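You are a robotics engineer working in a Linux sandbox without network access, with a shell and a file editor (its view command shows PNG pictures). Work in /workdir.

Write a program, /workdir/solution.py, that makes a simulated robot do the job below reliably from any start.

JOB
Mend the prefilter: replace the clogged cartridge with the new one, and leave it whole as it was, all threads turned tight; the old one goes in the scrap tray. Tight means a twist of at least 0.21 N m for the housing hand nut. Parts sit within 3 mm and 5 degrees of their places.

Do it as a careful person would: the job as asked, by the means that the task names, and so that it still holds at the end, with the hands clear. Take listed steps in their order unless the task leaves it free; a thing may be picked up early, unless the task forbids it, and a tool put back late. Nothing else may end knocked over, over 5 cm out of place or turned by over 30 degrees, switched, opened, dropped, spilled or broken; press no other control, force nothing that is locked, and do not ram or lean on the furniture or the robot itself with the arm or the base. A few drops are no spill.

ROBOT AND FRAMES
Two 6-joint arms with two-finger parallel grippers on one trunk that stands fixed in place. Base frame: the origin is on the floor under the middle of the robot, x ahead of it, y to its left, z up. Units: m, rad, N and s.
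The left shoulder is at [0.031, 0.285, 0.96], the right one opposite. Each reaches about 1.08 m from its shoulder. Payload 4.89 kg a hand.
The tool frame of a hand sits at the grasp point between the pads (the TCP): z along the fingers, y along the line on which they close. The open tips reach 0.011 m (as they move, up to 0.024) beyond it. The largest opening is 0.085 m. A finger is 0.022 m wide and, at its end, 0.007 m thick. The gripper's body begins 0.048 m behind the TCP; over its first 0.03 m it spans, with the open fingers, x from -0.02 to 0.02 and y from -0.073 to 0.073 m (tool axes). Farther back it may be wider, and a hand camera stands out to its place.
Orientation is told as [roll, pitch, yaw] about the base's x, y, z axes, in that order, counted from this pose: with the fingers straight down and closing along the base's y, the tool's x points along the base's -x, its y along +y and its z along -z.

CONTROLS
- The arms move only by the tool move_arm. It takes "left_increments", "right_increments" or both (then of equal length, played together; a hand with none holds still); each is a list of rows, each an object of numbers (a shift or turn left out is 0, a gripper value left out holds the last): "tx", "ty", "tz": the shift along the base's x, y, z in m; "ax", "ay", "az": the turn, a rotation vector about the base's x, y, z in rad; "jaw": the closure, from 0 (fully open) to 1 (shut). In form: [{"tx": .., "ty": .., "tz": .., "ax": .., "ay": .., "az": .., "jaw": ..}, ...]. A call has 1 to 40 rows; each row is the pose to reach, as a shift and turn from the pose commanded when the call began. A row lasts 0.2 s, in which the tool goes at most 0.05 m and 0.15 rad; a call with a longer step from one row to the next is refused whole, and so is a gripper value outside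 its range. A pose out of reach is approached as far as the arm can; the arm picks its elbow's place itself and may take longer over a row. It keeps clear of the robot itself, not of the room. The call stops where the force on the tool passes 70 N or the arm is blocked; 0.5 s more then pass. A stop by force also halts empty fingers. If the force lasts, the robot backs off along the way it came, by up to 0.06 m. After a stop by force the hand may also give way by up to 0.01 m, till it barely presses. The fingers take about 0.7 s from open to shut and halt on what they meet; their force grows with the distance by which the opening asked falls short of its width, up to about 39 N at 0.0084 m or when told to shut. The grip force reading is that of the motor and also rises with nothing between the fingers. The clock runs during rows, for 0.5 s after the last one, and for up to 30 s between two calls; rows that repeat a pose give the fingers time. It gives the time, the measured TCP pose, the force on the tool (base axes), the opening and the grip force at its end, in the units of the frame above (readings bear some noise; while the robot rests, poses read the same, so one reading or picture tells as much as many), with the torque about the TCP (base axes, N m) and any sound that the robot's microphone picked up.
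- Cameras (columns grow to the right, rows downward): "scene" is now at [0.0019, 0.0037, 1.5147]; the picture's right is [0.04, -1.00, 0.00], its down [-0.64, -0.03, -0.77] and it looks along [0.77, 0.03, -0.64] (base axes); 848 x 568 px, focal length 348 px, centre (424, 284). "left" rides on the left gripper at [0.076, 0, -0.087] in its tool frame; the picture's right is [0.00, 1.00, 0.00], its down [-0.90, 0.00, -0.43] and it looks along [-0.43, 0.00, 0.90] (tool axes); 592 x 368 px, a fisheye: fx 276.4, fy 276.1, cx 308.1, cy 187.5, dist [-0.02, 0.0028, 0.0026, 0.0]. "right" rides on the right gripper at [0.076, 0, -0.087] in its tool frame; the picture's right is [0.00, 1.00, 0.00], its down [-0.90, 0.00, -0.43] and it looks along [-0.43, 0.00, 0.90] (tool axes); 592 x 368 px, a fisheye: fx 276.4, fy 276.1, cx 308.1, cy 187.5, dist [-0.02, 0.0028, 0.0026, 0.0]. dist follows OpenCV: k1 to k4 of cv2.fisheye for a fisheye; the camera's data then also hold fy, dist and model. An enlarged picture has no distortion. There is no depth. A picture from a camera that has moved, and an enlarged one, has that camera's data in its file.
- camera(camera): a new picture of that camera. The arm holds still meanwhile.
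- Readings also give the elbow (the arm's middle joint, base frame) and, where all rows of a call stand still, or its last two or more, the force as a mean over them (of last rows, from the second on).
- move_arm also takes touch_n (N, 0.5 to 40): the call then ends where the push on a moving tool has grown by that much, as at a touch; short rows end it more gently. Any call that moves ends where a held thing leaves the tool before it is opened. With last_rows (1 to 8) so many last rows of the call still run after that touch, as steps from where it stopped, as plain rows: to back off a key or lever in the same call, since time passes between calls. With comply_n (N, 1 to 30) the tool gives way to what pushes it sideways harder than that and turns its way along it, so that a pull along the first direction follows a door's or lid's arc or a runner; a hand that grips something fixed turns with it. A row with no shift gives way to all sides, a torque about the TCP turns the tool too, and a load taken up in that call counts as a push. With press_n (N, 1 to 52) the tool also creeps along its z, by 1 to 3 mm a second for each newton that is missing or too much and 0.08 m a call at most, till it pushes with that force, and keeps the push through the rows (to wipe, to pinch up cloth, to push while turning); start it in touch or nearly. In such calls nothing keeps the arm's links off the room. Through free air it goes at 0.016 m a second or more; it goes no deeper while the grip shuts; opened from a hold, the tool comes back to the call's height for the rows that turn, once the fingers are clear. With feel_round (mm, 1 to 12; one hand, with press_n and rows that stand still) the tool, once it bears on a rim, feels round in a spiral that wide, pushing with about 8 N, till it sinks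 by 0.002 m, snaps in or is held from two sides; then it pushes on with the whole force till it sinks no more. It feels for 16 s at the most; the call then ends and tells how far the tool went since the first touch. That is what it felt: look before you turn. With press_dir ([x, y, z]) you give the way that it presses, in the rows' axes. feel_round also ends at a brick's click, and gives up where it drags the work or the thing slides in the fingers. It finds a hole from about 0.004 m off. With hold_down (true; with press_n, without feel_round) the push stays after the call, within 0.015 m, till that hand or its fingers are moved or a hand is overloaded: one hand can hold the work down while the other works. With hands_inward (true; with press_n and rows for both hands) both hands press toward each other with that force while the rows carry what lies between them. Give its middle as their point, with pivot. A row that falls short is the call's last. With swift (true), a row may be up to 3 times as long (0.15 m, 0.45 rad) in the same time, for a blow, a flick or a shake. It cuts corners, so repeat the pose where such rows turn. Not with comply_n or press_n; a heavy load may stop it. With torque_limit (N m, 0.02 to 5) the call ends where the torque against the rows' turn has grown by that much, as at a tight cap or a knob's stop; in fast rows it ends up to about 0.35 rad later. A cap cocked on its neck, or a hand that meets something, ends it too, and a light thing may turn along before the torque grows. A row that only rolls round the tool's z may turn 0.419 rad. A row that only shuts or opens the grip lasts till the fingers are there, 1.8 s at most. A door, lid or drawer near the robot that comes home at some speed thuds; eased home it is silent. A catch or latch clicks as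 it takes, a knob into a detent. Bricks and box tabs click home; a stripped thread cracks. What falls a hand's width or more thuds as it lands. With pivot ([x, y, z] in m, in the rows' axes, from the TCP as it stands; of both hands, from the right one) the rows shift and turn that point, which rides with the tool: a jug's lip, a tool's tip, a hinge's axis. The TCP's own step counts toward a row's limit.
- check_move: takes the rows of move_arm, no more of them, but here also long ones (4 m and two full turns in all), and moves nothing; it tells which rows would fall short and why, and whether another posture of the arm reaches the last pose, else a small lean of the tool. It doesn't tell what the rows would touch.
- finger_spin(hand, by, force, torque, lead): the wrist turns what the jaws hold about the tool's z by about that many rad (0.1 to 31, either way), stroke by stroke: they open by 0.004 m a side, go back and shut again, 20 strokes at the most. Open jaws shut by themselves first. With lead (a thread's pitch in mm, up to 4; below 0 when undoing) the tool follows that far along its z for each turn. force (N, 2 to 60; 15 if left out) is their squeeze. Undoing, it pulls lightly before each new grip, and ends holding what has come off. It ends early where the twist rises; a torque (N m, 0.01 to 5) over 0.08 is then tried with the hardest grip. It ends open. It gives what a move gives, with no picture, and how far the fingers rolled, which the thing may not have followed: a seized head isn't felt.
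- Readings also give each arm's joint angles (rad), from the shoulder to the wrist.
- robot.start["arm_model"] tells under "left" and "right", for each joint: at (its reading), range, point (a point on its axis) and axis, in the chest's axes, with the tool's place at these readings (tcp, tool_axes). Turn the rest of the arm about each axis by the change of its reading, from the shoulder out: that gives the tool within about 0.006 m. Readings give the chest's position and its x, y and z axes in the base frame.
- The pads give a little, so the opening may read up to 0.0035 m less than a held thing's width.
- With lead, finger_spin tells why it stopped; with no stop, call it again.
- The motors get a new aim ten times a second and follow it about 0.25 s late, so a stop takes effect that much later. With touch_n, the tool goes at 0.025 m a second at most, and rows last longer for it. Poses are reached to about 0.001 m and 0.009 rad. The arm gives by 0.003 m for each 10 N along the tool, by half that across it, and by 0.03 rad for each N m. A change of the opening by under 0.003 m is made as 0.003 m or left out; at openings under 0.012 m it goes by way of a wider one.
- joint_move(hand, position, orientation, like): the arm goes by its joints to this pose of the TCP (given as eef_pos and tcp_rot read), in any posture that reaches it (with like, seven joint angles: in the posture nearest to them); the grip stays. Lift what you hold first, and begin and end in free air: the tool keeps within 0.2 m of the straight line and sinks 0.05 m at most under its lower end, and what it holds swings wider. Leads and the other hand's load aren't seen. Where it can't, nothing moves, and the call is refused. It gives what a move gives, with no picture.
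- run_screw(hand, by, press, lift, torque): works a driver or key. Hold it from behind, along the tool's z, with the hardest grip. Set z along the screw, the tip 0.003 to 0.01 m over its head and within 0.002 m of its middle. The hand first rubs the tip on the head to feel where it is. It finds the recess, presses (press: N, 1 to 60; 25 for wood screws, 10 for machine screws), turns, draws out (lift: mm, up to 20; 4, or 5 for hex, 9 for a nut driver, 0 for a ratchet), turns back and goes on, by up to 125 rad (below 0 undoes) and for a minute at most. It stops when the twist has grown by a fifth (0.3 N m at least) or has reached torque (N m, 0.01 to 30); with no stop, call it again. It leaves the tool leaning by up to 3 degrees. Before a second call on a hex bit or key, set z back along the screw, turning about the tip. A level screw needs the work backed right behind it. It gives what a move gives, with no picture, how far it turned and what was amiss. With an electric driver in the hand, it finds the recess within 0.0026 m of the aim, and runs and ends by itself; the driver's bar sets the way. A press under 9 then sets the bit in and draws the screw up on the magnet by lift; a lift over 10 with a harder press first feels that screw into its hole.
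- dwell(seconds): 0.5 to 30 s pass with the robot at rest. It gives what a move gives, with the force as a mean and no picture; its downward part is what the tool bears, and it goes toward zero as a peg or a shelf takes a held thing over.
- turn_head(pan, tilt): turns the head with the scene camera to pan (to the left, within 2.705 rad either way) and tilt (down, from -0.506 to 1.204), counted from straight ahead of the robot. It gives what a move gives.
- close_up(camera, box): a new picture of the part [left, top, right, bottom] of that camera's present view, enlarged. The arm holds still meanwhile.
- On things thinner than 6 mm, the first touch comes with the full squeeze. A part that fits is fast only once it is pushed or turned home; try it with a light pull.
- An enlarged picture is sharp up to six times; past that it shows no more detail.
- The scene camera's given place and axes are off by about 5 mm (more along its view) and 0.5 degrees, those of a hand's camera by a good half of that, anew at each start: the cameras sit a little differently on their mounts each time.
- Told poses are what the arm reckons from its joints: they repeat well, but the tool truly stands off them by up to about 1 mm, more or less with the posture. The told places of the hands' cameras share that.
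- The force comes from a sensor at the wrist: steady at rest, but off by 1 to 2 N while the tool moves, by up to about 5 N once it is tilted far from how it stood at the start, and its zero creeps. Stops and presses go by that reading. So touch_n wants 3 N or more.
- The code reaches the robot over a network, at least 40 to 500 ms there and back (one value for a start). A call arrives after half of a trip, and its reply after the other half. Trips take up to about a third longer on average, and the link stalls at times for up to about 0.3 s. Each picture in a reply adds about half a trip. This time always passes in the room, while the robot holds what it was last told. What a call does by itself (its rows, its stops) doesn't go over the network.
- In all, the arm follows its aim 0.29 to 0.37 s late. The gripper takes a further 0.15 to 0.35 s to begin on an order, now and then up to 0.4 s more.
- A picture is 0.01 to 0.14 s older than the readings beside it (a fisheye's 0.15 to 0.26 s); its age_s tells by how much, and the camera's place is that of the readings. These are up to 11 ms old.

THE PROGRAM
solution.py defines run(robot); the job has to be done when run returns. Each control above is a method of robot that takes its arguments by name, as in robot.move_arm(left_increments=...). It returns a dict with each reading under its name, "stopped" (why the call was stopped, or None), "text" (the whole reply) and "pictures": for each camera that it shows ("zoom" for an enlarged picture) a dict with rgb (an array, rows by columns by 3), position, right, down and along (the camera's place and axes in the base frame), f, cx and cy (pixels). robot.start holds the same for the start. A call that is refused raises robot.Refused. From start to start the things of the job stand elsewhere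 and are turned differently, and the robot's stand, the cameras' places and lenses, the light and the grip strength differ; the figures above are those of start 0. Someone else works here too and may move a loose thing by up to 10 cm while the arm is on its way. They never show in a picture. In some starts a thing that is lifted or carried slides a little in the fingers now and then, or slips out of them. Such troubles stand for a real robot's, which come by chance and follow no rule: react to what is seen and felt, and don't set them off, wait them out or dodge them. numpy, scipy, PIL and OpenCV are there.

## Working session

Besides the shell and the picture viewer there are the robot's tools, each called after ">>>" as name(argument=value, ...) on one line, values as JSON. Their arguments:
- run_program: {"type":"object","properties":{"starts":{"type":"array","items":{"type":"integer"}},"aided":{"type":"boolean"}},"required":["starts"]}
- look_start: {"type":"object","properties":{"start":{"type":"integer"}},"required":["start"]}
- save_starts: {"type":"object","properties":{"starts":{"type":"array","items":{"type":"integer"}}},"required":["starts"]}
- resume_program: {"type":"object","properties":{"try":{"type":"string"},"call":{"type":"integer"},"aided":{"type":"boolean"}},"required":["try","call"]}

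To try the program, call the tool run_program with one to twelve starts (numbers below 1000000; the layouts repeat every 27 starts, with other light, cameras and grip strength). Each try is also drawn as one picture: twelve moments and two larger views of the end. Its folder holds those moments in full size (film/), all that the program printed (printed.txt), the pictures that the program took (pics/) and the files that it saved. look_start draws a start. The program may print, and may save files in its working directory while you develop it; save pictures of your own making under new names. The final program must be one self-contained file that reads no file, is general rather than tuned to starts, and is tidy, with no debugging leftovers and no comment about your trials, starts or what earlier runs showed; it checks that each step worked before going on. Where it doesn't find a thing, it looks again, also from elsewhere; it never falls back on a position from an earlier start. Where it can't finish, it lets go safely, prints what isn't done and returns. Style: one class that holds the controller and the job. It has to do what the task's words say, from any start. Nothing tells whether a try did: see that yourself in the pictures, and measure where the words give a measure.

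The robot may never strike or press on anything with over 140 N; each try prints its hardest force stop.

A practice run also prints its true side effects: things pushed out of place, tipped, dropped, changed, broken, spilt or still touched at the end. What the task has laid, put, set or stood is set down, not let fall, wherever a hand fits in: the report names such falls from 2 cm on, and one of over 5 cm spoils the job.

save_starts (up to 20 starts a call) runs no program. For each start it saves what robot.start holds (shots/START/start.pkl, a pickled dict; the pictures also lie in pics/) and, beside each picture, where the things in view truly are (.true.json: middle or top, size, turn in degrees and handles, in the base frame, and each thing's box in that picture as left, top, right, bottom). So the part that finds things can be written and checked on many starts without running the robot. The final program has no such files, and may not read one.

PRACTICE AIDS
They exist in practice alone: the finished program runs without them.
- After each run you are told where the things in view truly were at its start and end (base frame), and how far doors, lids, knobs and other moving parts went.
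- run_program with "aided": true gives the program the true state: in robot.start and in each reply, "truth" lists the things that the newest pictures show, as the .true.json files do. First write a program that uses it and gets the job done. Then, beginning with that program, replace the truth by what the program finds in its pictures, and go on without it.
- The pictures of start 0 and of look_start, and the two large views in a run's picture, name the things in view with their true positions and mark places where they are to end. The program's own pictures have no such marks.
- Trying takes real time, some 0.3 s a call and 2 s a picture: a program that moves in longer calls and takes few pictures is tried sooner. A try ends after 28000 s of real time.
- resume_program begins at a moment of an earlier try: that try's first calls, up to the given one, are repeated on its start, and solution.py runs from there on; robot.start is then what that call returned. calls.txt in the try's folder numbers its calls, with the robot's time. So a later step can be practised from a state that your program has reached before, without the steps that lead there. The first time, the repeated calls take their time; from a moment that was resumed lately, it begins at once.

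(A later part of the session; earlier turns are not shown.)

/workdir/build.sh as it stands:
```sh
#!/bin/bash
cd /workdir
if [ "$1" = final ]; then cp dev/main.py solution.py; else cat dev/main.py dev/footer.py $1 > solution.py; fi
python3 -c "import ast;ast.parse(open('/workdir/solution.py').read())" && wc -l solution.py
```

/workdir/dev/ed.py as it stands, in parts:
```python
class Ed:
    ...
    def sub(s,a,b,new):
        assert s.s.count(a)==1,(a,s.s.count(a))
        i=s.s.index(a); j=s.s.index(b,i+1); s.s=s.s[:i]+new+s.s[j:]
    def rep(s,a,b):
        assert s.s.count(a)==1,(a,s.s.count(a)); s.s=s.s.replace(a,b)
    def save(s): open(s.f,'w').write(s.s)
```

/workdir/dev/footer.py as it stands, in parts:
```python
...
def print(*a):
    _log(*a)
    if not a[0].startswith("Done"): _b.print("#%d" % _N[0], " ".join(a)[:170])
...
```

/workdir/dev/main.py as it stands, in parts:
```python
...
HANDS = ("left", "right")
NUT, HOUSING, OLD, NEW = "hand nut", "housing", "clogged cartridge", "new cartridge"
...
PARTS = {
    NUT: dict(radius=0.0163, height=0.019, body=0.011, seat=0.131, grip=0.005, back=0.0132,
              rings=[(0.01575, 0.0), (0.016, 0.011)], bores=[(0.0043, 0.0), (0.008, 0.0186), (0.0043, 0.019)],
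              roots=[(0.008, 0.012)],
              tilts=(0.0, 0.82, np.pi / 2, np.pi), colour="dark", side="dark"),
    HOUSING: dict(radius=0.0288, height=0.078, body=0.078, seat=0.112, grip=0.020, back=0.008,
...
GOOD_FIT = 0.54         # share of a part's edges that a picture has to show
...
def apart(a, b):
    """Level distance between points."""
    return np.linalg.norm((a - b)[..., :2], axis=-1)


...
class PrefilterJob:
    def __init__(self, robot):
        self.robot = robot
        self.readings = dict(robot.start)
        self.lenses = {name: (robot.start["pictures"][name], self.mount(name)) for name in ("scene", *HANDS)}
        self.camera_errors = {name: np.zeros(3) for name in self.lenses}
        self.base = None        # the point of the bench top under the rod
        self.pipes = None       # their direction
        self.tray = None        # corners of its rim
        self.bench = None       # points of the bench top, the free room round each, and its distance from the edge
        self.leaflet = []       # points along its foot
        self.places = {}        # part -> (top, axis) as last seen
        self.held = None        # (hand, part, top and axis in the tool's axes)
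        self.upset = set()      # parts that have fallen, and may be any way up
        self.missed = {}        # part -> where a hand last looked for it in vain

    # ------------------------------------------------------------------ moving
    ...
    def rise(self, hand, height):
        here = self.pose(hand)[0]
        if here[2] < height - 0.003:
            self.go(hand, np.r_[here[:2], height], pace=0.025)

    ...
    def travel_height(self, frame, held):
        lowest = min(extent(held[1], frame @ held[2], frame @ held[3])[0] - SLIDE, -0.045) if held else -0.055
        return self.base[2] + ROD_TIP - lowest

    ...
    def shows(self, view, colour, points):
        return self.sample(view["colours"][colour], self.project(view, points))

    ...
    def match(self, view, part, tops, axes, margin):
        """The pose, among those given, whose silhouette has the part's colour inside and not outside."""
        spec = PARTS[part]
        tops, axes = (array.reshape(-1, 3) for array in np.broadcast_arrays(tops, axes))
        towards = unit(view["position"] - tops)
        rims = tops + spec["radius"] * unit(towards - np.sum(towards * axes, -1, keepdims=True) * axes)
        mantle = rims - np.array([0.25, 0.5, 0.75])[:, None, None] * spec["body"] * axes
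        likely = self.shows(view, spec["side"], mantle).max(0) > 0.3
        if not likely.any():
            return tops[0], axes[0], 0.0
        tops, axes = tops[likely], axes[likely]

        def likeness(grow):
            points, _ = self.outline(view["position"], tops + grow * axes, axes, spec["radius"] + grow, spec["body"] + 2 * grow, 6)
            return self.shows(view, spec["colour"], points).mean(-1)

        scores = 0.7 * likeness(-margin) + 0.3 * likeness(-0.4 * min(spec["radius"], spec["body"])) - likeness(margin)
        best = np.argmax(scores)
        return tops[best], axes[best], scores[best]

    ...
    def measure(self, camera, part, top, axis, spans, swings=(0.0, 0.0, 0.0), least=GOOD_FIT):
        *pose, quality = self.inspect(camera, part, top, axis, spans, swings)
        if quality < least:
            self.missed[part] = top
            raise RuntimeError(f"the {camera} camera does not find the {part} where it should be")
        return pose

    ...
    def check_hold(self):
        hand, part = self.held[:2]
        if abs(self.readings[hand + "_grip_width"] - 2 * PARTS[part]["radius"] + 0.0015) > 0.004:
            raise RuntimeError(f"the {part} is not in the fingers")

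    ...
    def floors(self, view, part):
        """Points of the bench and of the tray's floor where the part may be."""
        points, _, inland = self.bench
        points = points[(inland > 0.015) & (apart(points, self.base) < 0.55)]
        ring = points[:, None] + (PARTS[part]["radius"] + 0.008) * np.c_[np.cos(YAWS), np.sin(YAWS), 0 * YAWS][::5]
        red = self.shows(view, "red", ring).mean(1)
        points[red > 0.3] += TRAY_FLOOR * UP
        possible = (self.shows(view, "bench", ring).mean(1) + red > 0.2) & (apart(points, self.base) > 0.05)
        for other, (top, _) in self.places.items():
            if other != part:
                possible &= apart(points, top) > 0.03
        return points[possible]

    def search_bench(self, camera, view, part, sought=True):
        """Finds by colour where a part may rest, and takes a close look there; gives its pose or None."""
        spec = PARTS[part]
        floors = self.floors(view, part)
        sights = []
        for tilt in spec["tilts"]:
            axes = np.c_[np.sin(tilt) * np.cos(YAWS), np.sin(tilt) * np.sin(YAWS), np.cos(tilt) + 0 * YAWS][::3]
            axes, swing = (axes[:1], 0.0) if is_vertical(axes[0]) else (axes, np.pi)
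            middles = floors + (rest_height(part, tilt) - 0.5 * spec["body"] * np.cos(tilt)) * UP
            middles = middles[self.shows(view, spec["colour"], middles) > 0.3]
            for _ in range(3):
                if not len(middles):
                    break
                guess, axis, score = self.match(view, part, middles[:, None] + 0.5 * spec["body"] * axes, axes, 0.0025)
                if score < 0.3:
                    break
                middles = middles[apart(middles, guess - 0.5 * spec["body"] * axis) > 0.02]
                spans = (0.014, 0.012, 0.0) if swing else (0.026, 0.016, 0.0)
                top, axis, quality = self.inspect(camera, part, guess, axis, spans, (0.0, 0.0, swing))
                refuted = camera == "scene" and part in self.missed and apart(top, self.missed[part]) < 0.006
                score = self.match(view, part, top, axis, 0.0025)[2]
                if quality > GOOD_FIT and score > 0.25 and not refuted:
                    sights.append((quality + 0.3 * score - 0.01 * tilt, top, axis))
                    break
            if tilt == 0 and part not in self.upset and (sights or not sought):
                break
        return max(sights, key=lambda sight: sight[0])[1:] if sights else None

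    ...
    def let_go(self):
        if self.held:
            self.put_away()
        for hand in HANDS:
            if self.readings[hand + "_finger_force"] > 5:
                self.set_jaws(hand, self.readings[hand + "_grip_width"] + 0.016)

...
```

```bash
cd /workdir && sed -n 760,1100p dev/main.py
```

```text
        self.find_tray(view)
        yield "scene", view
        for hand in HANDS:
            for side in (0.28, 0.1):
                self.travel(hand, self.base + [-0.12, side * OUTWARD[hand], 0.28], attitude(0.0, 0.12))
                view = self.look(hand)
                if self.tray is None:
                    self.find_tray(view)
                yield hand, view
            self.rest()

    def survey(self, part):
        """Looks over the bench with the hands aside, notes where the loose parts are, and finds the part."""
        first, second = (self.search_rod, self.search_bench)[::1 if self.on_rod(part) else -1]
        for camera, view in self.viewpoints():
            pose = first(camera, view, part) or second(camera, view, part)
            if pose:
                self.places[part] = pose
            for other in PARTS:
                if camera == "scene" and other != part and not self.on_rod(other):
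                    sight = self.search_bench(camera, view, other, sought=False)
                    if sight:
                        self.places[other] = sight
            if pose and self.tray is not None:
                self.rest()
                return
        self.places.pop(part, None)
        raise RuntimeError(f"the {part if self.tray is not None else 'scrap tray'} is not to be seen")

    # ------------------------------------------------------------------ the thread

    def plumb(self, hand, roll):
        """Tool axes straight down over the rod, with the last joint at this roll."""
        frame = attitude(0.0, 0.0)
        return attitude(roll - self.wrist(hand, self.base, frame)[1], 0.0)

    def sweep(self, hand, angle, climb, first=(), last=(), **options):
        """Rolls the plumb tool about its own axis while it climbs; tells whether it was stopped."""
        count = int(abs(angle) / 0.4) + 1
        steps = np.outer([*np.arange(1, count + 1) / count, 1.0], [0, 0, climb, 0, 0, angle])
        return self.play(hand, [*steps, *(steps[-1] + [0, 0, lift, 0, 0, 0] for lift in last)], first, **options)

    def roll_to(self, hand, roll, first=()):
        self.sweep(hand, roll - self.wrist(hand, *self.pose(hand))[1], 0.0, first)

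    def regrip(self, hand, roll, top):
        """Opens, winds the wrist back to roll and shuts on the nut again, whose top is at this height."""
        self.roll_to(hand, roll, first=[{"jaw": 0.48}])
        aim = grip_point(NUT, np.r_[self.base[:2], top], UP, attitude(0.0, 0.0), PARTS[NUT]["grip"])
        if np.linalg.norm(self.pose(hand)[0] - aim) > 0.0007:
            self.go(hand, aim, self.plumb(hand, roll))
        self.set_jaws(hand, 0.0)
        if not 0.026 < self.readings[hand + "_grip_width"] < 0.036:
            raise RuntimeError("the fingers miss the nut")

    def unscrew(self, hand, top):
        """Undoes the nut stroke by stroke until a light pull lifts it."""
        lead = PITCH * STROKE / (2 * np.pi)
        for _ in range(12):
            self.regrip(hand, -STROKE / 2, top)
            slack = self.readings[hand + "_contact_force"][2]
            start = self.pose(hand)[0][2]
            if self.sweep(hand, STROKE, lead, last=[0.002] * 3):
                raise RuntimeError("the nut does not turn")
            top = min(top + lead, self.seat(NUT)[2] + THREAD_LENGTH)
            pull = slack - self.readings[hand + "_contact_force"][2]
            if pull < 2.5 and self.pose(hand)[0][2] - start > lead + 0.001:
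                if self.feel_to(hand, self.pose(hand)[0] + 0.014 * UP, 6.0) < 0.004:
                    return
        raise RuntimeError("the nut does not come off")

    def screw_down(self, hand, top):
        """Runs the nut down its thread with long sweeps, and tightens it with short, careful strokes."""
        lead = PITCH * STROKE / (2 * np.pi)
        while top > self.seat(NUT)[2] + 0.003:
            self.regrip(hand, STROKE / 2, top)
            starting = top > self.seat(NUT)[2] + THREAD_LENGTH - 0.003
            if self.sweep(hand, -STROKE, -lead - 0.001 * starting, torque_limit=0.12):
                break
            top -= lead
        self.regrip(hand, 1.5, top)
        if not any(self.tighten(hand, 12.0) and self.tighten(hand, 1.5) for _ in range(4)):
            raise RuntimeError("the nut does not come tight")

    def tighten(self, hand, angle):
        reply = self.call("finger_spin", hand=hand, by=angle, lead=PITCH * 1000, torque=TWIST)
        return "rose to the torque" in (reply["stopped"] or "")

    # ------------------------------------------------------------------ handling parts

    def approach(self, part, plan):
        """Brings an open hand round the part, looking again on the way; gives the hand."""
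        if not plan:
            raise RuntimeError(f"the {part} is out of reach")
        hand, frame, depth = plan
        top, axis = self.places[part]
        fixed, swings = self.on_rod(part), self.wobble(part, axis)
        hover = max(extent(part, top, axis)[1], self.base[2] + ROD_TIP * fixed) + 0.04
        position = grip_point(part, top, axis, frame, depth)
        self.set_jaws(hand, open_width(part))
        self.travel(hand, position, frame)
        self.descend(hand, np.r_[position[:2], hover])
        seen, turned = self.measure(hand, part, top, axis, (0.01, 0.01, 0.01) if fixed else (0.016, 0.016, 0.003), swings)
        if not is_vertical(axis):
            frame = Rotation.from_rotvec(np.angle(complex(*turned[:2]) / complex(*axis[:2])) * UP).as_matrix() @ frame
        position = grip_point(part, seen, turned, frame, depth)
        self.go(hand, np.r_[position[:2], hover], frame, within=0.002)
        self.descend(hand, position)
        top, axis = self.measure(hand, part, seen, turned, (0.006, 0.006, 0.002), np.minimum(swings, 0.05), 0.8 * GOOD_FIT)
        if apart(top, self.base) < 0.002:
            top[:2] = self.base[:2]
        self.places[part] = (top, axis)
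        self.go(hand, grip_point(part, top, axis, frame, depth), frame, within=0.0007)
        return hand

    def descend(self, hand, position):
        if self.pose(hand)[0][2] > position[2] + 0.003 and self.feel_to(hand, position, 5.0) > 0.004:
            raise RuntimeError(f"the {hand} hand meets something on its way down")

    def lift(self, hand, part):
        """Takes the part that the open hand stands round, and lifts it clear."""
        top, axis = self.places[part]
        position, frame = self.pose(hand)
        hold = (hand, part, frame.T @ (top - position) * [1, 0, 1], unit(frame.T @ axis * [1, 0, 1]))
        if part == NUT and self.on_rod(NUT):
            self.unscrew(hand, top[2])
            self.held = hold
        else:
            self.set_jaws(hand, 0.0)
            self.held = hold
            self.check_hold()
            if self.feel_to(hand, position + 0.015 * UP, 20.0) > 0.006:
                self.release()
                raise RuntimeError(f"the {part} is stuck")
        self.rise(hand, self.travel_height(frame, self.held))
        self.check_hold()

    def carry(self, top, gap, tilt=0.0):
        """Carries the held part until it hangs gap short of its place."""
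        hand, part, point, axis = self.held
        self.places[part] = (top, UP)
        _, position, frame = self.stance(hand, part, (point, axis), top, tilt, self.obstacles(part))
        if position is None:
            raise RuntimeError(f"the {hand} hand cannot take the {part} to its place")
        self.places[part] = (position + frame @ point, frame @ axis)
        self.travel(hand, position + gap * UP, frame)
        self.descend(hand, position + gap * UP)

    def line_up(self, gap, within=0.003):
        """Measures the hold and sets the part square over its place; gives the tool's position for that place."""
        self.inspect_hold()
        hand, part, point, axis = self.held
        top, wanted = self.places[part]
        frame = self.pose(hand)[1]
        frame = Rotation.from_rotvec(np.cross(frame @ axis, wanted)).as_matrix() @ frame
        self.go(hand, top - frame @ point + gap * UP, frame, within=within)
        return top - frame @ point

    def release(self):
        hand, part = self.held[:2]
        self.set_jaws(hand, open_width(part))
        self.held = None

    def set_down(self, floor, tilt=0.0):
        """Brings the held part to rest on a point of the bench or of the tray."""
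        hand, part = self.held[:2]
        self.carry(floor + rest_height(part, tilt) * UP, SLIDE, tilt)
        if abs(self.feel_to(hand, self.line_up(0.02) - 0.012 * UP, 4.0) - 0.012) > 0.005:
            raise RuntimeError(f"the {part} does not come to rest where it should")
        self.check_hold()
        self.release()

    def park(self, tilt=0.0):
        self.set_down(self.free_spot(*self.held[:2])[0], tilt)

    def stand_up(self, part):
        """Moves a fallen or far part to a free spot, as nearly upright as one grip can bring it."""
        for tilt in PARTS[part]["tilts"]:
            plan = self.plan_grip(part, tilt=tilt)
            if plan or tilt == resting_tilt(part, self.places[part][1]):
                break
        self.lift(self.approach(part, plan), part)
        self.park(tilt)

    def slide_on(self):
        """Lowers the held part over the rod; where it catches, it is lined up anew and then feels for the hole."""
        hand, part = self.held[:2]
        top = self.seat(part) + THREAD_LENGTH * (part == NUT) * UP
        gap = self.base[2] + ROD_TIP + 0.012 + PARTS[part]["height"] - top[2]
        self.carry(top, gap + SLIDE - 0.012)
        for caught in range(4):
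            position = self.line_up(gap, 0.003 if caught else 0.001)
            if self.feel_to(hand, position - 0.004 * UP, 5.0) > 0.0065 and caught:
                self.play(hand, np.zeros((3, 6)), press_n=8, feel_round=4, press_dir=[0, 0, -1])
            gap = self.pose(hand)[0][2] - position[2] + 0.004
            if gap < 0.0065:
                break
        else:
            raise RuntimeError(f"the {part} does not go over the rod")
        self.check_hold()
        if part != NUT:
            self.feel_to(hand, self.pose(hand)[0] - 0.006 * UP, 12.0)
        self.release()

    def put_away(self):
        """Puts the held part down on a free spot or, failing that, right where it is."""
        hand, part, _, axis = self.held
        tilt = resting_tilt(part, self.pose(hand)[1] @ axis)
        for tries_left in (2, 1, 0):
            if not self.held or self.readings[hand + "_grip_width"] < 0.015:
                break
            try:
                if tries_left:
                    self.rise(hand, self.travel_height(self.pose(hand)[1], self.held))
                    self.map_bench(self.overview())
                    return self.park(tilt)
                self.feel_to(hand, np.r_[self.pose(hand)[0][:2], self.base[2] + FINGER_TIP], 4.0)
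            except RuntimeError as trouble:
                print(f"Could not yet put the {part} down: {trouble}")
        self.upset.add(part)
        self.held = None

    def let_go(self):
        if self.held:
            self.put_away()
        for hand in HANDS:
            if self.readings[hand + "_finger_force"] > 5:
                self.set_jaws(hand, self.readings[hand + "_grip_width"] + 0.016)

    # ------------------------------------------------------------------ the job

    def in_tray(self, part):
        top, axis = self.places[part]
        middle = tuple(map(float, top - 0.5 * PARTS[part]["height"] * axis))
        return cv2.pointPolygonTest(self.tray[:, :2].astype(np.float32), middle[:2], True) > 0.012

    def stands_at(self, hand, part, top, tolerance):
        """Draws the hand back and looks whether the part stands upright at top."""
        self.rise(hand, max(top[2], self.base[2] + ROD_TIP * self.on_rod(part)) + 0.04)
        return np.linalg.norm(self.measure(hand, part, top, UP, (0.008, 0.008, 0.008))[0] - top) < tolerance

    def take_off(self, part):
        self.survey(part)
        if self.on_rod(part):
            hand = self.approach(part, self.plan_grip(part, leans=[0.0] if part == NUT else LEANS))
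            self.lift(hand, part)
            self.park()
            return self.stands_at(hand, part, self.places[part][0], 0.008)
        if self.in_tray(part):
            self.stand_up(part)
            self.survey(part)
        return not self.in_tray(part)

    def scrap(self):
        self.survey(OLD)
        if self.in_tray(OLD):
            return True
        floor, tilt = self.tray.mean(0) + (TRAY_FLOOR - TRAY_RIM) * UP, resting_tilt(OLD, self.places[OLD][1])
        plan = self.plan_grip(OLD, floor + rest_height(OLD, tilt) * UP, tilt)
        if plan:
            self.lift(self.approach(OLD, plan), OLD)
            self.set_down(floor, tilt)
        else:
            self.stand_up(OLD)
        self.survey(OLD)
        return self.in_tray(OLD)

    def put_on(self, part):
        for _ in range(5):
            self.survey(part)
            upright = resting_tilt(part, self.places[part][1]) == 0
            plan = upright and self.plan_grip(part, self.seat(part), leans=[0.0] if part == NUT else LEANS)
            if plan:
                break
            self.stand_up(part)
        hand = self.approach(part, plan)
        threaded = part == NUT and self.on_rod(NUT) and self.places[NUT][0][2] < self.seat(NUT)[2] + THREAD_LENGTH + 0.002
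        if not threaded:
            self.lift(hand, part)
            self.slide_on()
        if part == NUT:
            self.screw_down(hand, self.places[NUT][0][2])
        return self.stands_at(hand, part, self.seat(part), 0.0025)

    def run(self):
        steps = [
            ("find the filter", self.find_filter),
            ("check the second hand's camera", self.calibrate_other_hand),
            ("undo the hand nut", lambda: self.take_off(NUT)),
            ("take the housing off", lambda: self.take_off(HOUSING)),
            ("put the clogged cartridge in the scrap tray", self.scrap),
            ("fit the new cartridge", lambda: self.put_on(NEW)),
            ("put the housing back", lambda: self.put_on(HOUSING)),
            ("screw the hand nut tight", lambda: self.put_on(NUT)),
        ]
        undone, blocked = [], False
        for name, step in steps:
            if blocked or not self.attempt(name, step):
                undone.append(name)
                blocked = blocked or step != self.scrap or self.on_rod(OLD)
        self.attempt("take the hands clear", lambda: self.rest() or True)
        if undone:
            print("Not done:", "; ".join(undone))

    def attempt(self, name, step):
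        for _ in range(5):
            try:
                self.let_go()
                if step():
                    print("Done:", name)
                    return True
                print(f"Could not yet {name}: the check afterwards failed")
            except (RuntimeError, self.robot.Refused) as trouble:
                print(f"Could not yet {name}: {trouble}")
        return False


def run(robot):
    PrefilterJob(robot).run()
```

```bash
cd /workdir && cat dev/t_fp.py && cat dev/footer.py && ls runs 2>/dev/null | tail -30; ls; nproc
```

```text
import re,glob,sys,numpy as np,collections
S=collections.defaultdict(list)
for f in sorted(sum((glob.glob('/workdir/runs/%s*/log.txt'%a) for a in sys.argv[1:]),[])):
    L=open(f).read().split('\n'); cam=None
    for i,l in enumerate(L[:-1]):
        m=re.search(r"'camera': '(\w+)'",l)
        if m: cam=m[1]
        m=re.match(r'\s+fit (.*?) (\[.*?\]) axis (\[.*?\]) q ([\d.]+) .* ERR (\[.*?\]) tilt (\d+)',l)
        k=re.match(r'\s+match (.*?) (\[.*?\]) (\[.*?\]) score ([-\d.]+)',L[i+1])
        if m and k and k[2]==m[2]:
            e=np.hypot(*eval(m[5])[:2]); az=eval(k[3])[2]; t=int(m[6])
            here=e<(50 if m[1]!='hand nut' else 22); same=abs(np.degrees(np.arccos(az))-t)<15
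            S[m[1],'scene' if cam=='scene' else 'hand','true%d'%(round(t/45)*45) if here and same else 'wrongtilt' if here else 'false'].append((float(m[4]),float(k[4]),f.split('/')[-2][-7:]))
for k in sorted(S):
    a=np.array([x[:2] for x in S[k]]); print(k,len(a),'q %.2f-%.2f'%(a[:,0].min(),a[:,0].max()),'m %.2f-%.2f'%(a[:,1].min(),a[:,1].max()), sorted(set(S[k]),key=lambda x:-x[0]-x[1])[:5] if k[2][:4]!='true' else '')


# ---- development logging ----
import time as _time, traceback as _tb
_NAMES = {NUT: "housing hand nut", HOUSING: "filter housing", OLD: "clogged cartridge", NEW: "new cartridge"}
_T = {}
_N = [0]
_r = lambda v, n=4: np.round(np.asarray(v, float), n).tolist()
_LOG = open("log.txt", "w")
def _log(*a):
    _LOG.write(" ".join(map(str, a)) + "\n"); _LOG.flush()
import builtins as _b
def print(*a):
    _log(*a)
    if not a[0].startswith("Done"): _b.print("#%d" % _N[0], " ".join(a)[:170])
def _truth_top(part):
    t = _T.get(_NAMES[part])
    return None if t is None else np.array([t["centre"][0], t["centre"][1], t["foot_top_z"][1]])
def _wrap():
    P = PrefilterJob
    call, fit, match = P.call, P.fit, P.match
    def call2(self, control, **a):
        rep = call(self, control, **a)
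        _N[0] += 1
        for t in rep.get("truth") or []:
            _T[t["name"]] = t
        who = [f.name for f in _tb.extract_stack()[:-1] if f.name not in ("run", "attempt", "<lambda>", "play", "move", "<module>", "call2") and hasattr(P, f.name)]
        h = a.get("hand") or ("left" if "left_increments" in a else "right" if "right_increments" in a else None)
        s = "#%d %s %s" % (_N[0], rep.get("time_s", ""), ">".join(who[-3:]))
        if h:
            g = lambda k: rep.get(h + k)
            s += " %s p%s r%s F%s Tz%s w%s" % (h[0].upper(), g("_eef_pos"), g("_tcp_rot"), g("_contact_force"), g("_wrist_torque")[2], g("_grip_width"))
            extra = [l for l in rep["text"].split("\n") if not l.startswith(("left_", "right_", "chest", "head", "time_s", "left joints", "right joints")) and l != rep["stopped"] and not l.startswith("stops so far")]
            if rep["stopped"]: s += " STOP " + rep["stopped"][:90]
            if extra: s += " " + str(extra)
        else:
            s += " %s %s" % (control, a)
        _log(s.replace(", ", ","))
        return rep
    def fit2(self, view, part, tops, axes, freedom):
        o = fit(self, view, part, tops, axes, freedom)
        t = _truth_top(part)
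        _log("     fit", part, _r(o[0]), "axis", _r(o[1][:2], 3), "q %.2f" % o[2], "moved", _r((o[0] - tops.reshape(-1, 3).mean(0)) * 1e3, 1), "" if t is None else "ERR %s tilt %s" % (_r((o[0] - t) * 1e3, 1), _T[_NAMES[part]].get("tilt")))
        return o
    def match2(self, view, part, tops, axes, margin):
        o = match(self, view, part, tops, axes, margin)
        t = _truth_top(part)
        _log("     match", part, _r(o[0]), _r(o[1], 2), "score %.2f" % o[2], "" if t is None else "err %s" % _r((o[0] - t) * 1e3, 1))
        return o
    P.call, P.fit, P.match = call2, fit2, match2
    cal = P.calibrate
    def cal2(self, camera, seen, known):
        cal(self, camera, seen, known)
        _log("     calibrate", camera, _r(self.camera_errors[camera] * 1e3, 2), "base", _r(self.base))
    P.calibrate = cal2
    ft = P.find_tray
    def ft2(self, view):
        o = ft(self, view)
        t = _T.get("scrap tray")
        _log("     tray", o, self.tray is not None and _r(self.tray.mean(0), 3), self.tray is not None and _r([apart(self.tray[0], self.tray[1]), apart(self.tray[1], self.tray[2])], 3), t and t["centre"], "pipes", self.pipes is not None and _r(self.pipes, 2))
        return o
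    P.find_tray = ft2
_wrap()
017_start31
017_start33
017_start34
017_start35
017_start36
017_start37
017_start38
017_start39
018_start100
018_start101
018_start102
018_start103
018_start104
018_start105
018_start106
018_start107
018_start108
018_start109
018_start110
018_start111
019_start29
020_start29
021_start29
022_start33
023_start36
024_start29
025_start27
026_start33
027_start35
028_start39
build.sh
col.py
dev
lib_head.py
mont.py
pics
runs
sheet.py
shots
solution.py
start0
t1.py
tab.py
v
vis.py
2
```

```bash
cd /workdir && python3 dev/t_fp.py 016 017 02 | cut -c1-260; cat dev/ed.py
```

```text
('clogged cartridge', 'hand', 'true90') 3 q 0.55-0.70 m 0.00-0.36 
('clogged cartridge', 'scene', 'true0') 46 q 0.75-0.80 m 0.52-0.85 
('clogged cartridge', 'scene', 'true90') 19 q 0.67-0.85 m 0.31-0.56 
('clogged cartridge', 'scene', 'wrongtilt') 17 q 0.23-0.70 m 0.00-0.85 [(0.7, 0.85, 'start36'), (0.69, 0.82, 'start36'), (0.65, 0.7, 'start29'), (0.24, 0.17, 'start39'), (0.27, 0.0, 'start39')]
('hand nut', 'hand', 'false') 54 q 0.16-0.76 m -0.02-0.56 [(0.53, 0.45, 'start39'), (0.56, 0.38, 'start39'), (0.57, 0.34, 'start39'), (0.3, 0.56, 'start39'), (0.37, 0.49, 'start39')]
('hand nut', 'hand', 'true180') 5 q 0.67-0.73 m 0.00-1.00 
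('hand nut', 'hand', 'true90') 2 q 0.64-0.74 m 0.83-0.88 
('hand nut', 'hand', 'wrongtilt') 14 q 0.33-0.64 m 0.00-0.87 [(0.64, 0.78, 'start38'), (0.56, 0.85, 'start29'), (0.54, 0.87, 'start29'), (0.38, 0.86, 'start29'), (0.33, 0.84, 'start29')]
('hand nut', 'scene', 'false') 141 q 0.10-0.83 m -0.39-0.99 [(0.69, 0.99, 'start27'), (0.68, 0.98, 'start27'), (0.65, 0.99, 'start27'), (0.66, 0.98, 'start27'), (0.63, 0.99, 'start27')]
('hand nut', 'scene', 'true0') 58 q 0.77-0.85 m 0.85-1.00 
('hand nut', 'scene', 'true180') 25 q 0.56-0.78 m 0.00-0.99 
('hand nut', 'scene', 'true45') 35 q 0.60-0.85 m 0.79-1.00 
('hand nut', 'scene', 'true90') 3 q 0.56-0.87 m 0.86-1.00 
('hand nut', 'scene', 'wrongtilt') 96 q 0.28-0.68 m 0.00-1.00 [(0.68, 0.99, 'start29'), (0.67, 0.99, 'start29'), (0.66, 0.99, 'start29'), (0.65, 0.99, 'start29'), (0.64, 0.99, 'start29')]
('housing', 'scene', 'true0') 67 q 0.60-0.86 m 0.76-0.99 
('housing', 'scene', 'true90') 7 q 0.69-0.75 m 0.73-0.77 
('housing', 'scene', 'wrongtilt') 17 q 0.18-0.82 m 0.00-0.99 [(0.82, 0.94, 'start28'), (0.79, 0.95, 'start28'), (0.59, 0.98, 'start39'), (0.58, 0.99, 'start39'), (0.57, 0.99, 'start39')]
('new cartridge', 'hand', 'true0') 1 q 0.85-0.85 m 0.91-0.91 
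('new cartridge', 'hand', 'true90') 3 q 0.54-0.55 m 0.71-0.76 
('new cartridge', 'hand', 'wrongtilt') 1 q 0.74-0.74 m 0.91-0.91 [(0.74, 0.91, 'start39')]
('new cartridge', 'scene', 'false') 21 q 0.11-0.32 m -0.01-0.49 [(0.32, 0.49, 'start33'), (0.24, 0.17, 'start33'), (0.24, 0.16, 'start33'), (0.18, 0.15, 'start29'), (0.15, 0.17, 'start29')]
('new cartridge', 'scene', 'true0') 114 q 0.67-0.78 m 0.80-0.99 
('new cartridge', 'scene', 'true90') 9 q 0.67-0.74 m 0.71-0.94 
('new cartridge', 'scene', 'wrongtilt') 33 q 0.16-0.68 m 0.23-0.95 [(0.68, 0.95, 'start33'), (0.64, 0.94, 'start39'), (0.56, 0.92, 'start33'), (0.32, 0.46, 'start33'), (0.32, 0.45, 'start33')]
class Ed:
    def __init__(s,f='/workdir/dev/main.py'): s.f=f; s.s=open(f).read()
    def sub(s,a,b,new):
        assert s.s.count(a)==1,(a,s.s.count(a))
        i=s.s.index(a); j=s.s.index(b,i+1); s.s=s.s[:i]+new+s.s[j:]
    def rep(s,a,b):
        assert s.s.count(a)==1,(a,s.s.count(a)); s.s=s.s.replace(a,b)
    def save(s): open(s.f,'w').write(s.s)
```

```bash
cd /workdir && cp dev/main.py dev/main_v6.py && python3 - <<'E'
import sys; sys.path.insert(0,'dev')
from ed import Ed
e=Ed()
e.rep('''        self.missed = {}        # part -> where a hand last looked for it in vain
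''','''        self.missed = []        # (part, top) of sightings that a hand could not confirm
''')
e.rep('''            self.missed[part] = top
''','''            self.missed.append((part, top))
''')
e.rep('''        likely = self.shows(view, spec["side"], mantle).max(0) > 0.3
''','''        likely = (self.shows(view, spec["side"], mantle).max(0) > 0.3) | (part == NUT)  # a low mantle may be hidden
''')
e.rep('''                possible &= apart(points, top) > 0.03
        return points[possible]
''','''                possible &= apart(points, top) > 0.03
        for foot in self.leaflet:
            possible &= (points[:, 0] < foot[0] - 0.008) | (np.abs(points[:, 1] - foot[1]) > 0.01)
        return points[possible]
''')
e.rep('''                refuted = camera == "scene" and part in self.missed and apart(top, self.missed[part]) < 0.006
                score = self.match(view, part, top, axis, 0.0025)[2]
                if quality > GOOD_FIT and score > 0.25 and not refuted:
                    sights.append((quality + 0.3 * score - 0.01 * tilt, top, axis))
                    break
''','''                score = self.match(view, part, top, axis, 0.0025)[2]
                doubts = sum(name == part and apart(top, place) < 0.006 for name, place in self.missed)
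                if min(quality - GOOD_FIT, score - 0.25, quality + 0.3 * score - 0.7) > 0 and doubts < 1 + (camera != "scene"):
                    sights.append((quality + 0.3 * score - 0.01 * tilt, top, axis))
                    break
''')
e.rep('''        if not plan:
            raise RuntimeError(f"the {part} is out of reach")
        hand, frame, depth = plan
        top, axis = self.places[part]
''','''        top, axis = self.places[part]
        if not plan:
            self.missed.append((part, top))
            raise RuntimeError(f"the {part} is out of reach")
        hand, frame, depth = plan
''')
e.rep('''        for _ in range(5):
            try:
                self.let_go()''','''        for _ in range(6):
            try:
                self.let_go()''')
e.save()
E
cat dev/mkresume.py; grep -n "Could not\|Done" runs/028_start39/log.txt; tail -3 runs/028_start39/calls.txt | cut -c1-200
```

```text
"""mkresume.py run:call[:up] ... -> solution.py that goes on from any of these calls (up: only stand the part up)"""
import sys,re,subprocess
CASES={}
for arg in sys.argv[1:]:
    run,call,*mode=arg.split(':'); call=int(call)
    L=open('/workdir/runs/%s/log.txt'%run).read().split('\n')
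    k=next(i for i,l in enumerate(L) if l.startswith('#%d '%call)); err={}; done=0
    for l in L[:k]:
        m=re.search(r'calibrate (\w+) (\[.*?\]) base (\[.*?\])',l)
        if m: err[m[1]]=eval(m[2]); base=eval(m[3])
        done+=l.startswith('Done')
    up=set()
    for l in L[:k+2]:
        m=re.search(r'TEST DROP (.*?) row|the (hand nut|housing|new cartridge|clogged cartridge) has slipped',l)
        if m: up={m[1] or m[2]}
    t=float(next(l for l in open('/workdir/runs/%s/calls.txt'%run) if l.startswith('%d '%call)).split()[1])
    CASES[t]=(base,err,done,up,bool(mode)); print(arg,t,base,done,up)
open('/workdir/dev/resume_extra.py','w').write(f'''

def run(robot):
    start = dict(robot.start); start["pictures"] = {{}}
    start.update({{k: v for k, v in robot.dwell(seconds=0.5).items() if k != "pictures"}})
    CASES = {CASES}
    base, err, done, up, only = CASES[min(CASES, key=lambda t: abs(t + 1.2 - start["time_s"]))]
    _log("case", base, start["time_s"])
    for name in ("scene", *HANDS):
        start["pictures"][name] = robot.camera(camera=name)["pictures"][name]
    class R:
        def __getattr__(s, k): return start if k == "start" else getattr(robot, k)
    job = PrefilterJob(R())
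    job.base = np.array(base); job.upset = up
    job.camera_errors.update({{k: np.array(v) * 1e-3 for k, v in err.items()}})
    on = [OLD, HOUSING, NUT][:max(5 - done, 0)] if done < 5 else [NEW, HOUSING][:done - 5]
    job.places = {{p: (job.seat(p), UP) for p in on}}
    count, attempt = [0], job.attempt
    def attempt2(name, step):
        count[0] += 1
        return True if count[0] <= done else attempt(name, step)
    job.attempt = attempt2
    if only:
        part = list(up)[0]
        attempt("stand up", lambda: _upright(job, part)); job.rest()
    else:
        job.run()
def _upright(job, part):
    for _ in range(4):
        job.survey(part)
        if resting_tilt(part, job.places[part][1]) == 0 and not job.in_tray(part) and job.plan_grip(part, job.seat(part), leans=[0.0] if part == NUT else LEANS): return True
        job.stand_up(part)
''')
subprocess.run(['/workdir/build.sh','dev/resume_extra.py'])
49:Could not yet screw the hand nut tight: the hand nut is out of reach
99:Could not yet screw the hand nut tight: the hand nut is out of reach
149:Could not yet screw the hand nut tight: the hand nut is out of reach
305:Could not yet screw the hand nut tight: the left camera does not find the hand nut where it should be
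688:Done: screw the hand nut tight
691:Done: take the hands clear
647 1603.9 s close_up
648 1606.2 s move_arm
649 1610.3 s move_arm
```

```bash
cd /workdir && python3 - <<'E'
import sys; sys.path.insert(0,'dev')
from ed import Ed
e=Ed()
e.rep('''        self.missed = []        # (part, top) of sightings that a hand could not confirm
''','''        self.missed = {part: [] for part in PARTS}  # sightings that a hand could not confirm
''')
e.s=e.s.replace("self.missed.append((part, top))","self.missed[part].append(top)")
e.sub('''                doubts = sum(name''','''                    break
            if tilt == 0''','''                merit = quality + 0.3 * score
                doubts = sum(apart(top, place) < 0.006 for place in self.missed[part])
                if quality > GOOD_FIT and score > 0.25 and merit > 0.7 and doubts < (2 if camera in HANDS else 1):
                    sights.append((merit - 0.01 * tilt, top, axis))
''')
e.rep('''        self.rise(hand, self.travel_height(frame, self.held))
        self.check_hold()

    def carry''','''        self.rise(hand, self.travel_height(frame, self.held))
        self.check_hold()
        self.missed[part].clear()

    def carry''')
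e.save()
E
sed -n '/def search_bench/,/def search_rod/p' dev/main.py; python3 dev/mkresume.py 017_start39:391
```

```text
    def search_bench(self, camera, view, part, sought=True):
        """Finds by colour where a part may rest, and takes a close look there; gives its pose or None."""
        spec = PARTS[part]
        floors = self.floors(view, part)
        sights = []
        for tilt in spec["tilts"]:
            axes = np.c_[np.sin(tilt) * np.cos(YAWS), np.sin(tilt) * np.sin(YAWS), np.cos(tilt) + 0 * YAWS][::3]
            axes, swing = (axes[:1], 0.0) if is_vertical(axes[0]) else (axes, np.pi)
            middles = floors + (rest_height(part, tilt) - 0.5 * spec["body"] * np.cos(tilt)) * UP
            middles = middles[self.shows(view, spec["colour"], middles) > 0.3]
            for _ in range(3):
                if not len(middles):
                    break
                guess, axis, score = self.match(view, part, middles[:, None] + 0.5 * spec["body"] * axes, axes, 0.0025)
                if score < 0.3:
                    break
                middles = middles[apart(middles, guess - 0.5 * spec["body"] * axis) > 0.02]
                spans = (0.014, 0.012, 0.0) if swing else (0.026, 0.016, 0.0)
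                top, axis, quality = self.inspect(camera, part, guess, axis, spans, (0.0, 0.0, swing))
                score = self.match(view, part, top, axis, 0.0025)[2]
                merit = quality + 0.3 * score
                doubts = sum(apart(top, place) < 0.006 for place in self.missed[part])
                if quality > GOOD_FIT and score > 0.25 and merit > 0.7 and doubts < (2 if camera in HANDS else 1):
                    sights.append((merit - 0.01 * tilt, top, axis))
                    break
            if tilt == 0 and part not in self.upset and (sights or not sought):
                break
        return max(sights, key=lambda sight: sight[0])[1:] if sights else None

    def search_rod(self, camera, view, part):
1178 solution.py
017_start39:391 1046.4 [0.8001, -0.0599, 0.7404] 7 {'hand nut'}
```

>>> resume_program(try="017_start39", call=391, aided=true)

```text
start 39: the program ran to its end; ended at 1395 s after 122 calls; force stops 0; side effects: cf old was dropped, not set down; picture: runs/029_start39/film.png
truly, at the start (base frame, m): new cartridge middle [0.835, -0.255, 0.772], turned -156.0 degrees; filter housing middle [0.8, -0.06, 0.813], turned -90.0 degrees; housing hand nut middle [0.8, -0.06, 0.861], turned -90.0 degrees; scrap tray inside top [0.811, 0.125, 0.744], turned 19.0 degrees; scrap tray middle [0.811, 0.125, 0.755], turned -71.0 degrees
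truly, at the end (base frame, m): filter housing middle [0.801, -0.06, 0.813], turned -89.0 degrees; housing hand nut middle [0.8, -0.06, 0.861], turned 43.0 degrees; clogged cartridge middle [0.816, 0.128, 0.765], turned -102.0 degrees; scrap tray inside top [0.814, 0.169, 0.744], turned 78.0 degrees
```

```bash
cd /workdir && grep -n "Could not\|Done\|fit hand nut" runs/029_start39/log.txt | cut -c1-170 | head -40
```

```text
8:     fit hand nut [0.8212, -0.1391, 0.7594] axis [0.0, 0.0] q 0.51 moved [3.1, -1.2, 0.0] ERR [-2.8, -0.1, 0.4] tilt 180
13:     fit hand nut [0.8229, -0.1282, 0.7596] axis [0.739, 0.02] q 0.49 moved [7.8, 12.7, 0.0] ERR [-1.1, 10.8, 0.6] tilt 180
17:     fit hand nut [0.7896, -0.1237, 0.7596] axis [0.737, 0.021] q 0.59 moved [7.5, -12.8, 0.0] ERR [-34.4, 15.3, 0.6] tilt 180
21:     fit hand nut [0.7678, -0.0242, 0.7596] axis [0.732, 0.001] q 0.59 moved [-8.3, -9.3, 0.0] ERR [-56.2, 114.8, 0.6] tilt 180
25:     fit hand nut [0.8041, -0.152, 0.7564] axis [-0.299, -0.95] q 0.45 moved [-8.0, -14.1, -0.0] ERR [-19.9, -13.0, -2.6] tilt 180
29:     fit hand nut [0.7686, -0.0044, 0.7564] axis [-0.013, -1.0] q 0.47 moved [-4.5, 4.5, -0.0] ERR [-55.4, 134.6, -2.6] tilt 180
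33:     fit hand nut [0.7732, -0.1112, 0.7564] axis [0.881, -0.472] q 0.38 moved [-8.9, -0.3, -0.0] ERR [-50.8, 27.8, -2.6] tilt 180
37:     fit hand nut [0.8219, -0.1392, 0.7404] axis [0.0, 0.0] q 0.67 moved [-5.2, 1.7, 0.0] ERR [-2.1, -0.2, -18.6] tilt 180
53:     fit hand nut [0.8239, -0.1395, 0.7403] axis [0.0, 0.0] q 0.59 moved [2.0, -0.2, -0.1] ERR [-0.1, -0.5, -18.7] tilt 180
57:     fit hand nut [0.8239, -0.1396, 0.7406] axis [0.0, 0.0] q 0.56 moved [-0.0, -0.2, 0.3] ERR [-0.1, -0.6, -18.4] tilt 180
68:     fit hand nut [0.8112, -0.217, 0.7823] axis [-0.589, 0.808] q 0.65 moved [-0.2, 0.1, 4.7] ERR [-5.8, 8.0, -15.7] tilt 90
78:     fit hand nut [0.8102, -0.2185, 0.7594] axis [0.0, 0.0] q 0.34 moved [-7.9, 0.4, 0.0] ERR [-11.8, 3.5, -16.6] tilt 90
83:     fit hand nut [0.8087, -0.2128, 0.7596] axis [-0.24, -0.612] q 0.67 moved [-6.4, 6.1, 0.0] ERR [-13.3, 9.2, -16.4] tilt 90
87:     fit hand nut [0.8121, -0.2136, 0.7564] axis [-0.573, 0.819] q 0.85 moved [-3.0, 5.3, -0.0] ERR [-9.9, 8.4, -19.6] tilt 90
91:     fit hand nut [0.8258, -0.2221, 0.7404] axis [0.0, 0.0] q 0.34 moved [-1.3, -0.2, 0.0] ERR [3.8, -0.1, -35.6] tilt 90
107:     fit hand nut [0.8162, -0.2141, 0.7549] axis [-0.587, 0.809] q 0.85 moved [4.1, -0.4, -1.5] ERR [-5.8, 7.9, -21.1] tilt 90
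111:     fit hand nut [0.8158, -0.2132, 0.7555] axis [-0.583, 0.812] q 0.76 moved [-0.5, 0.9, 0.7] ERR [-6.2, 8.8, -20.5] tilt 90
120:     fit hand nut [0.8147, -0.3023, 0.7826] axis [0.016, -0.044] q 0.78 moved [-0.3, 0.6, 2.3] ERR [-0.3, -0.3, -1.4] tilt 2
130:     fit hand nut [0.8109, -0.3032, 0.7594] axis [0.0, 0.0] q 0.84 moved [1.8, -0.3, 0.0] ERR [-4.1, 0.8, 0.4] tilt 0
134:     fit hand nut [0.8011, -0.3005, 0.7596] axis [-0.572, 0.468] q 0.49 moved [-5.0, 2.3, 0.0] ERR [-13.9, 3.5, 0.6] tilt 0
138:     fit hand nut [0.7677, -0.025, 0.7596] axis [0.738, 0.005] q 0.60 moved [-8.4, -10.1, 0.0] ERR [-47.3, 279.0, 0.6] tilt 0
142:     fit hand nut [0.7896, -0.1223, 0.7596] axis [0.74, -0.024] q 0.62 moved [7.5, -8.4, 0.0] ERR [-25.4, 181.7, 0.6] tilt 0
146:     fit hand nut [0.8142, -0.3046, 0.7564] axis [-0.921, 0.36] q 0.66 moved [8.1, -1.7, -0.0] ERR [-0.8, -0.6, -2.6] tilt 0
150:     fit hand nut [0.8191, -0.3063, 0.7404] axis [0.0, 0.0] q 0.45 moved [1.0, -0.4, 0.0] ERR [4.1, -2.3, -18.6] tilt 0
166:     fit hand nut [0.8152, -0.3042, 0.7588] axis [0.0, 0.0] q 0.84 moved [4.3, -1.0, -0.6] ERR [0.2, -0.2, -0.2] tilt 0
170:     fit hand nut [0.8157, -0.3039, 0.7587] axis [0.0, 0.0] q 0.81 moved [0.5, 0.3, -0.1] ERR [0.7, 0.1, -0.3] tilt 0
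177:     fit hand nut [0.8002, -0.06, 0.9128] axis [0.008, 0.008] q 0.85 moved [-0.6, 0.1, 4.1] ERR [0.2, 0.0, -0.2] tilt 1
209:     fit hand nut [0.8001, -0.06, 0.8709] axis [0.0, 0.0] q 0.82 moved [0.0, -0.1, -0.5] ERR [0.1, 0.0, -0.1] tilt 0
210:Done: screw the hand nut tight
213:Done: take the hands clear
```

```bash
cd /workdir && awk 'length>120 {print FILENAME": "FNR": "length}' dev/main.py; python3 -m pyflakes dev/main.py 2>&1 | head; python3 - <<'E'
import re
s=open('/workdir/dev/main.py').read()
names=set(re.findall(r'\b[A-Z][A-Z_]{2,}\b',s))|set(re.findall(r'def (\w+)',s))
print([n for n in sorted(names) if len(re.findall(r'\b'+n+r'\b',s))<2])
E
```

```text
dev/main.py: 187: 122
dev/main.py: 241: 123
dev/main.py: 322: 121
dev/main.py: 393: 122
dev/main.py: 400: 123
dev/main.py: 434: 131
dev/main.py: 452: 126
dev/main.py: 489: 125
dev/main.py: 500: 124
dev/main.py: 519: 126
dev/main.py: 540: 125
dev/main.py: 576: 126
dev/main.py: 604: 127
dev/main.py: 632: 127
dev/main.py: 667: 121
dev/main.py: 692: 124
dev/main.py: 866: 122
dev/main.py: 872: 123
dev/main.py: 1041: 122
python3.13: No module named pyflakes
['CC_STAT_AREA', 'CHAIN_APPROX_SIMPLE', 'INTER_LINEAR', 'MORPH_CLOSE', 'RETR_EXTERNAL', '__init__']
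```

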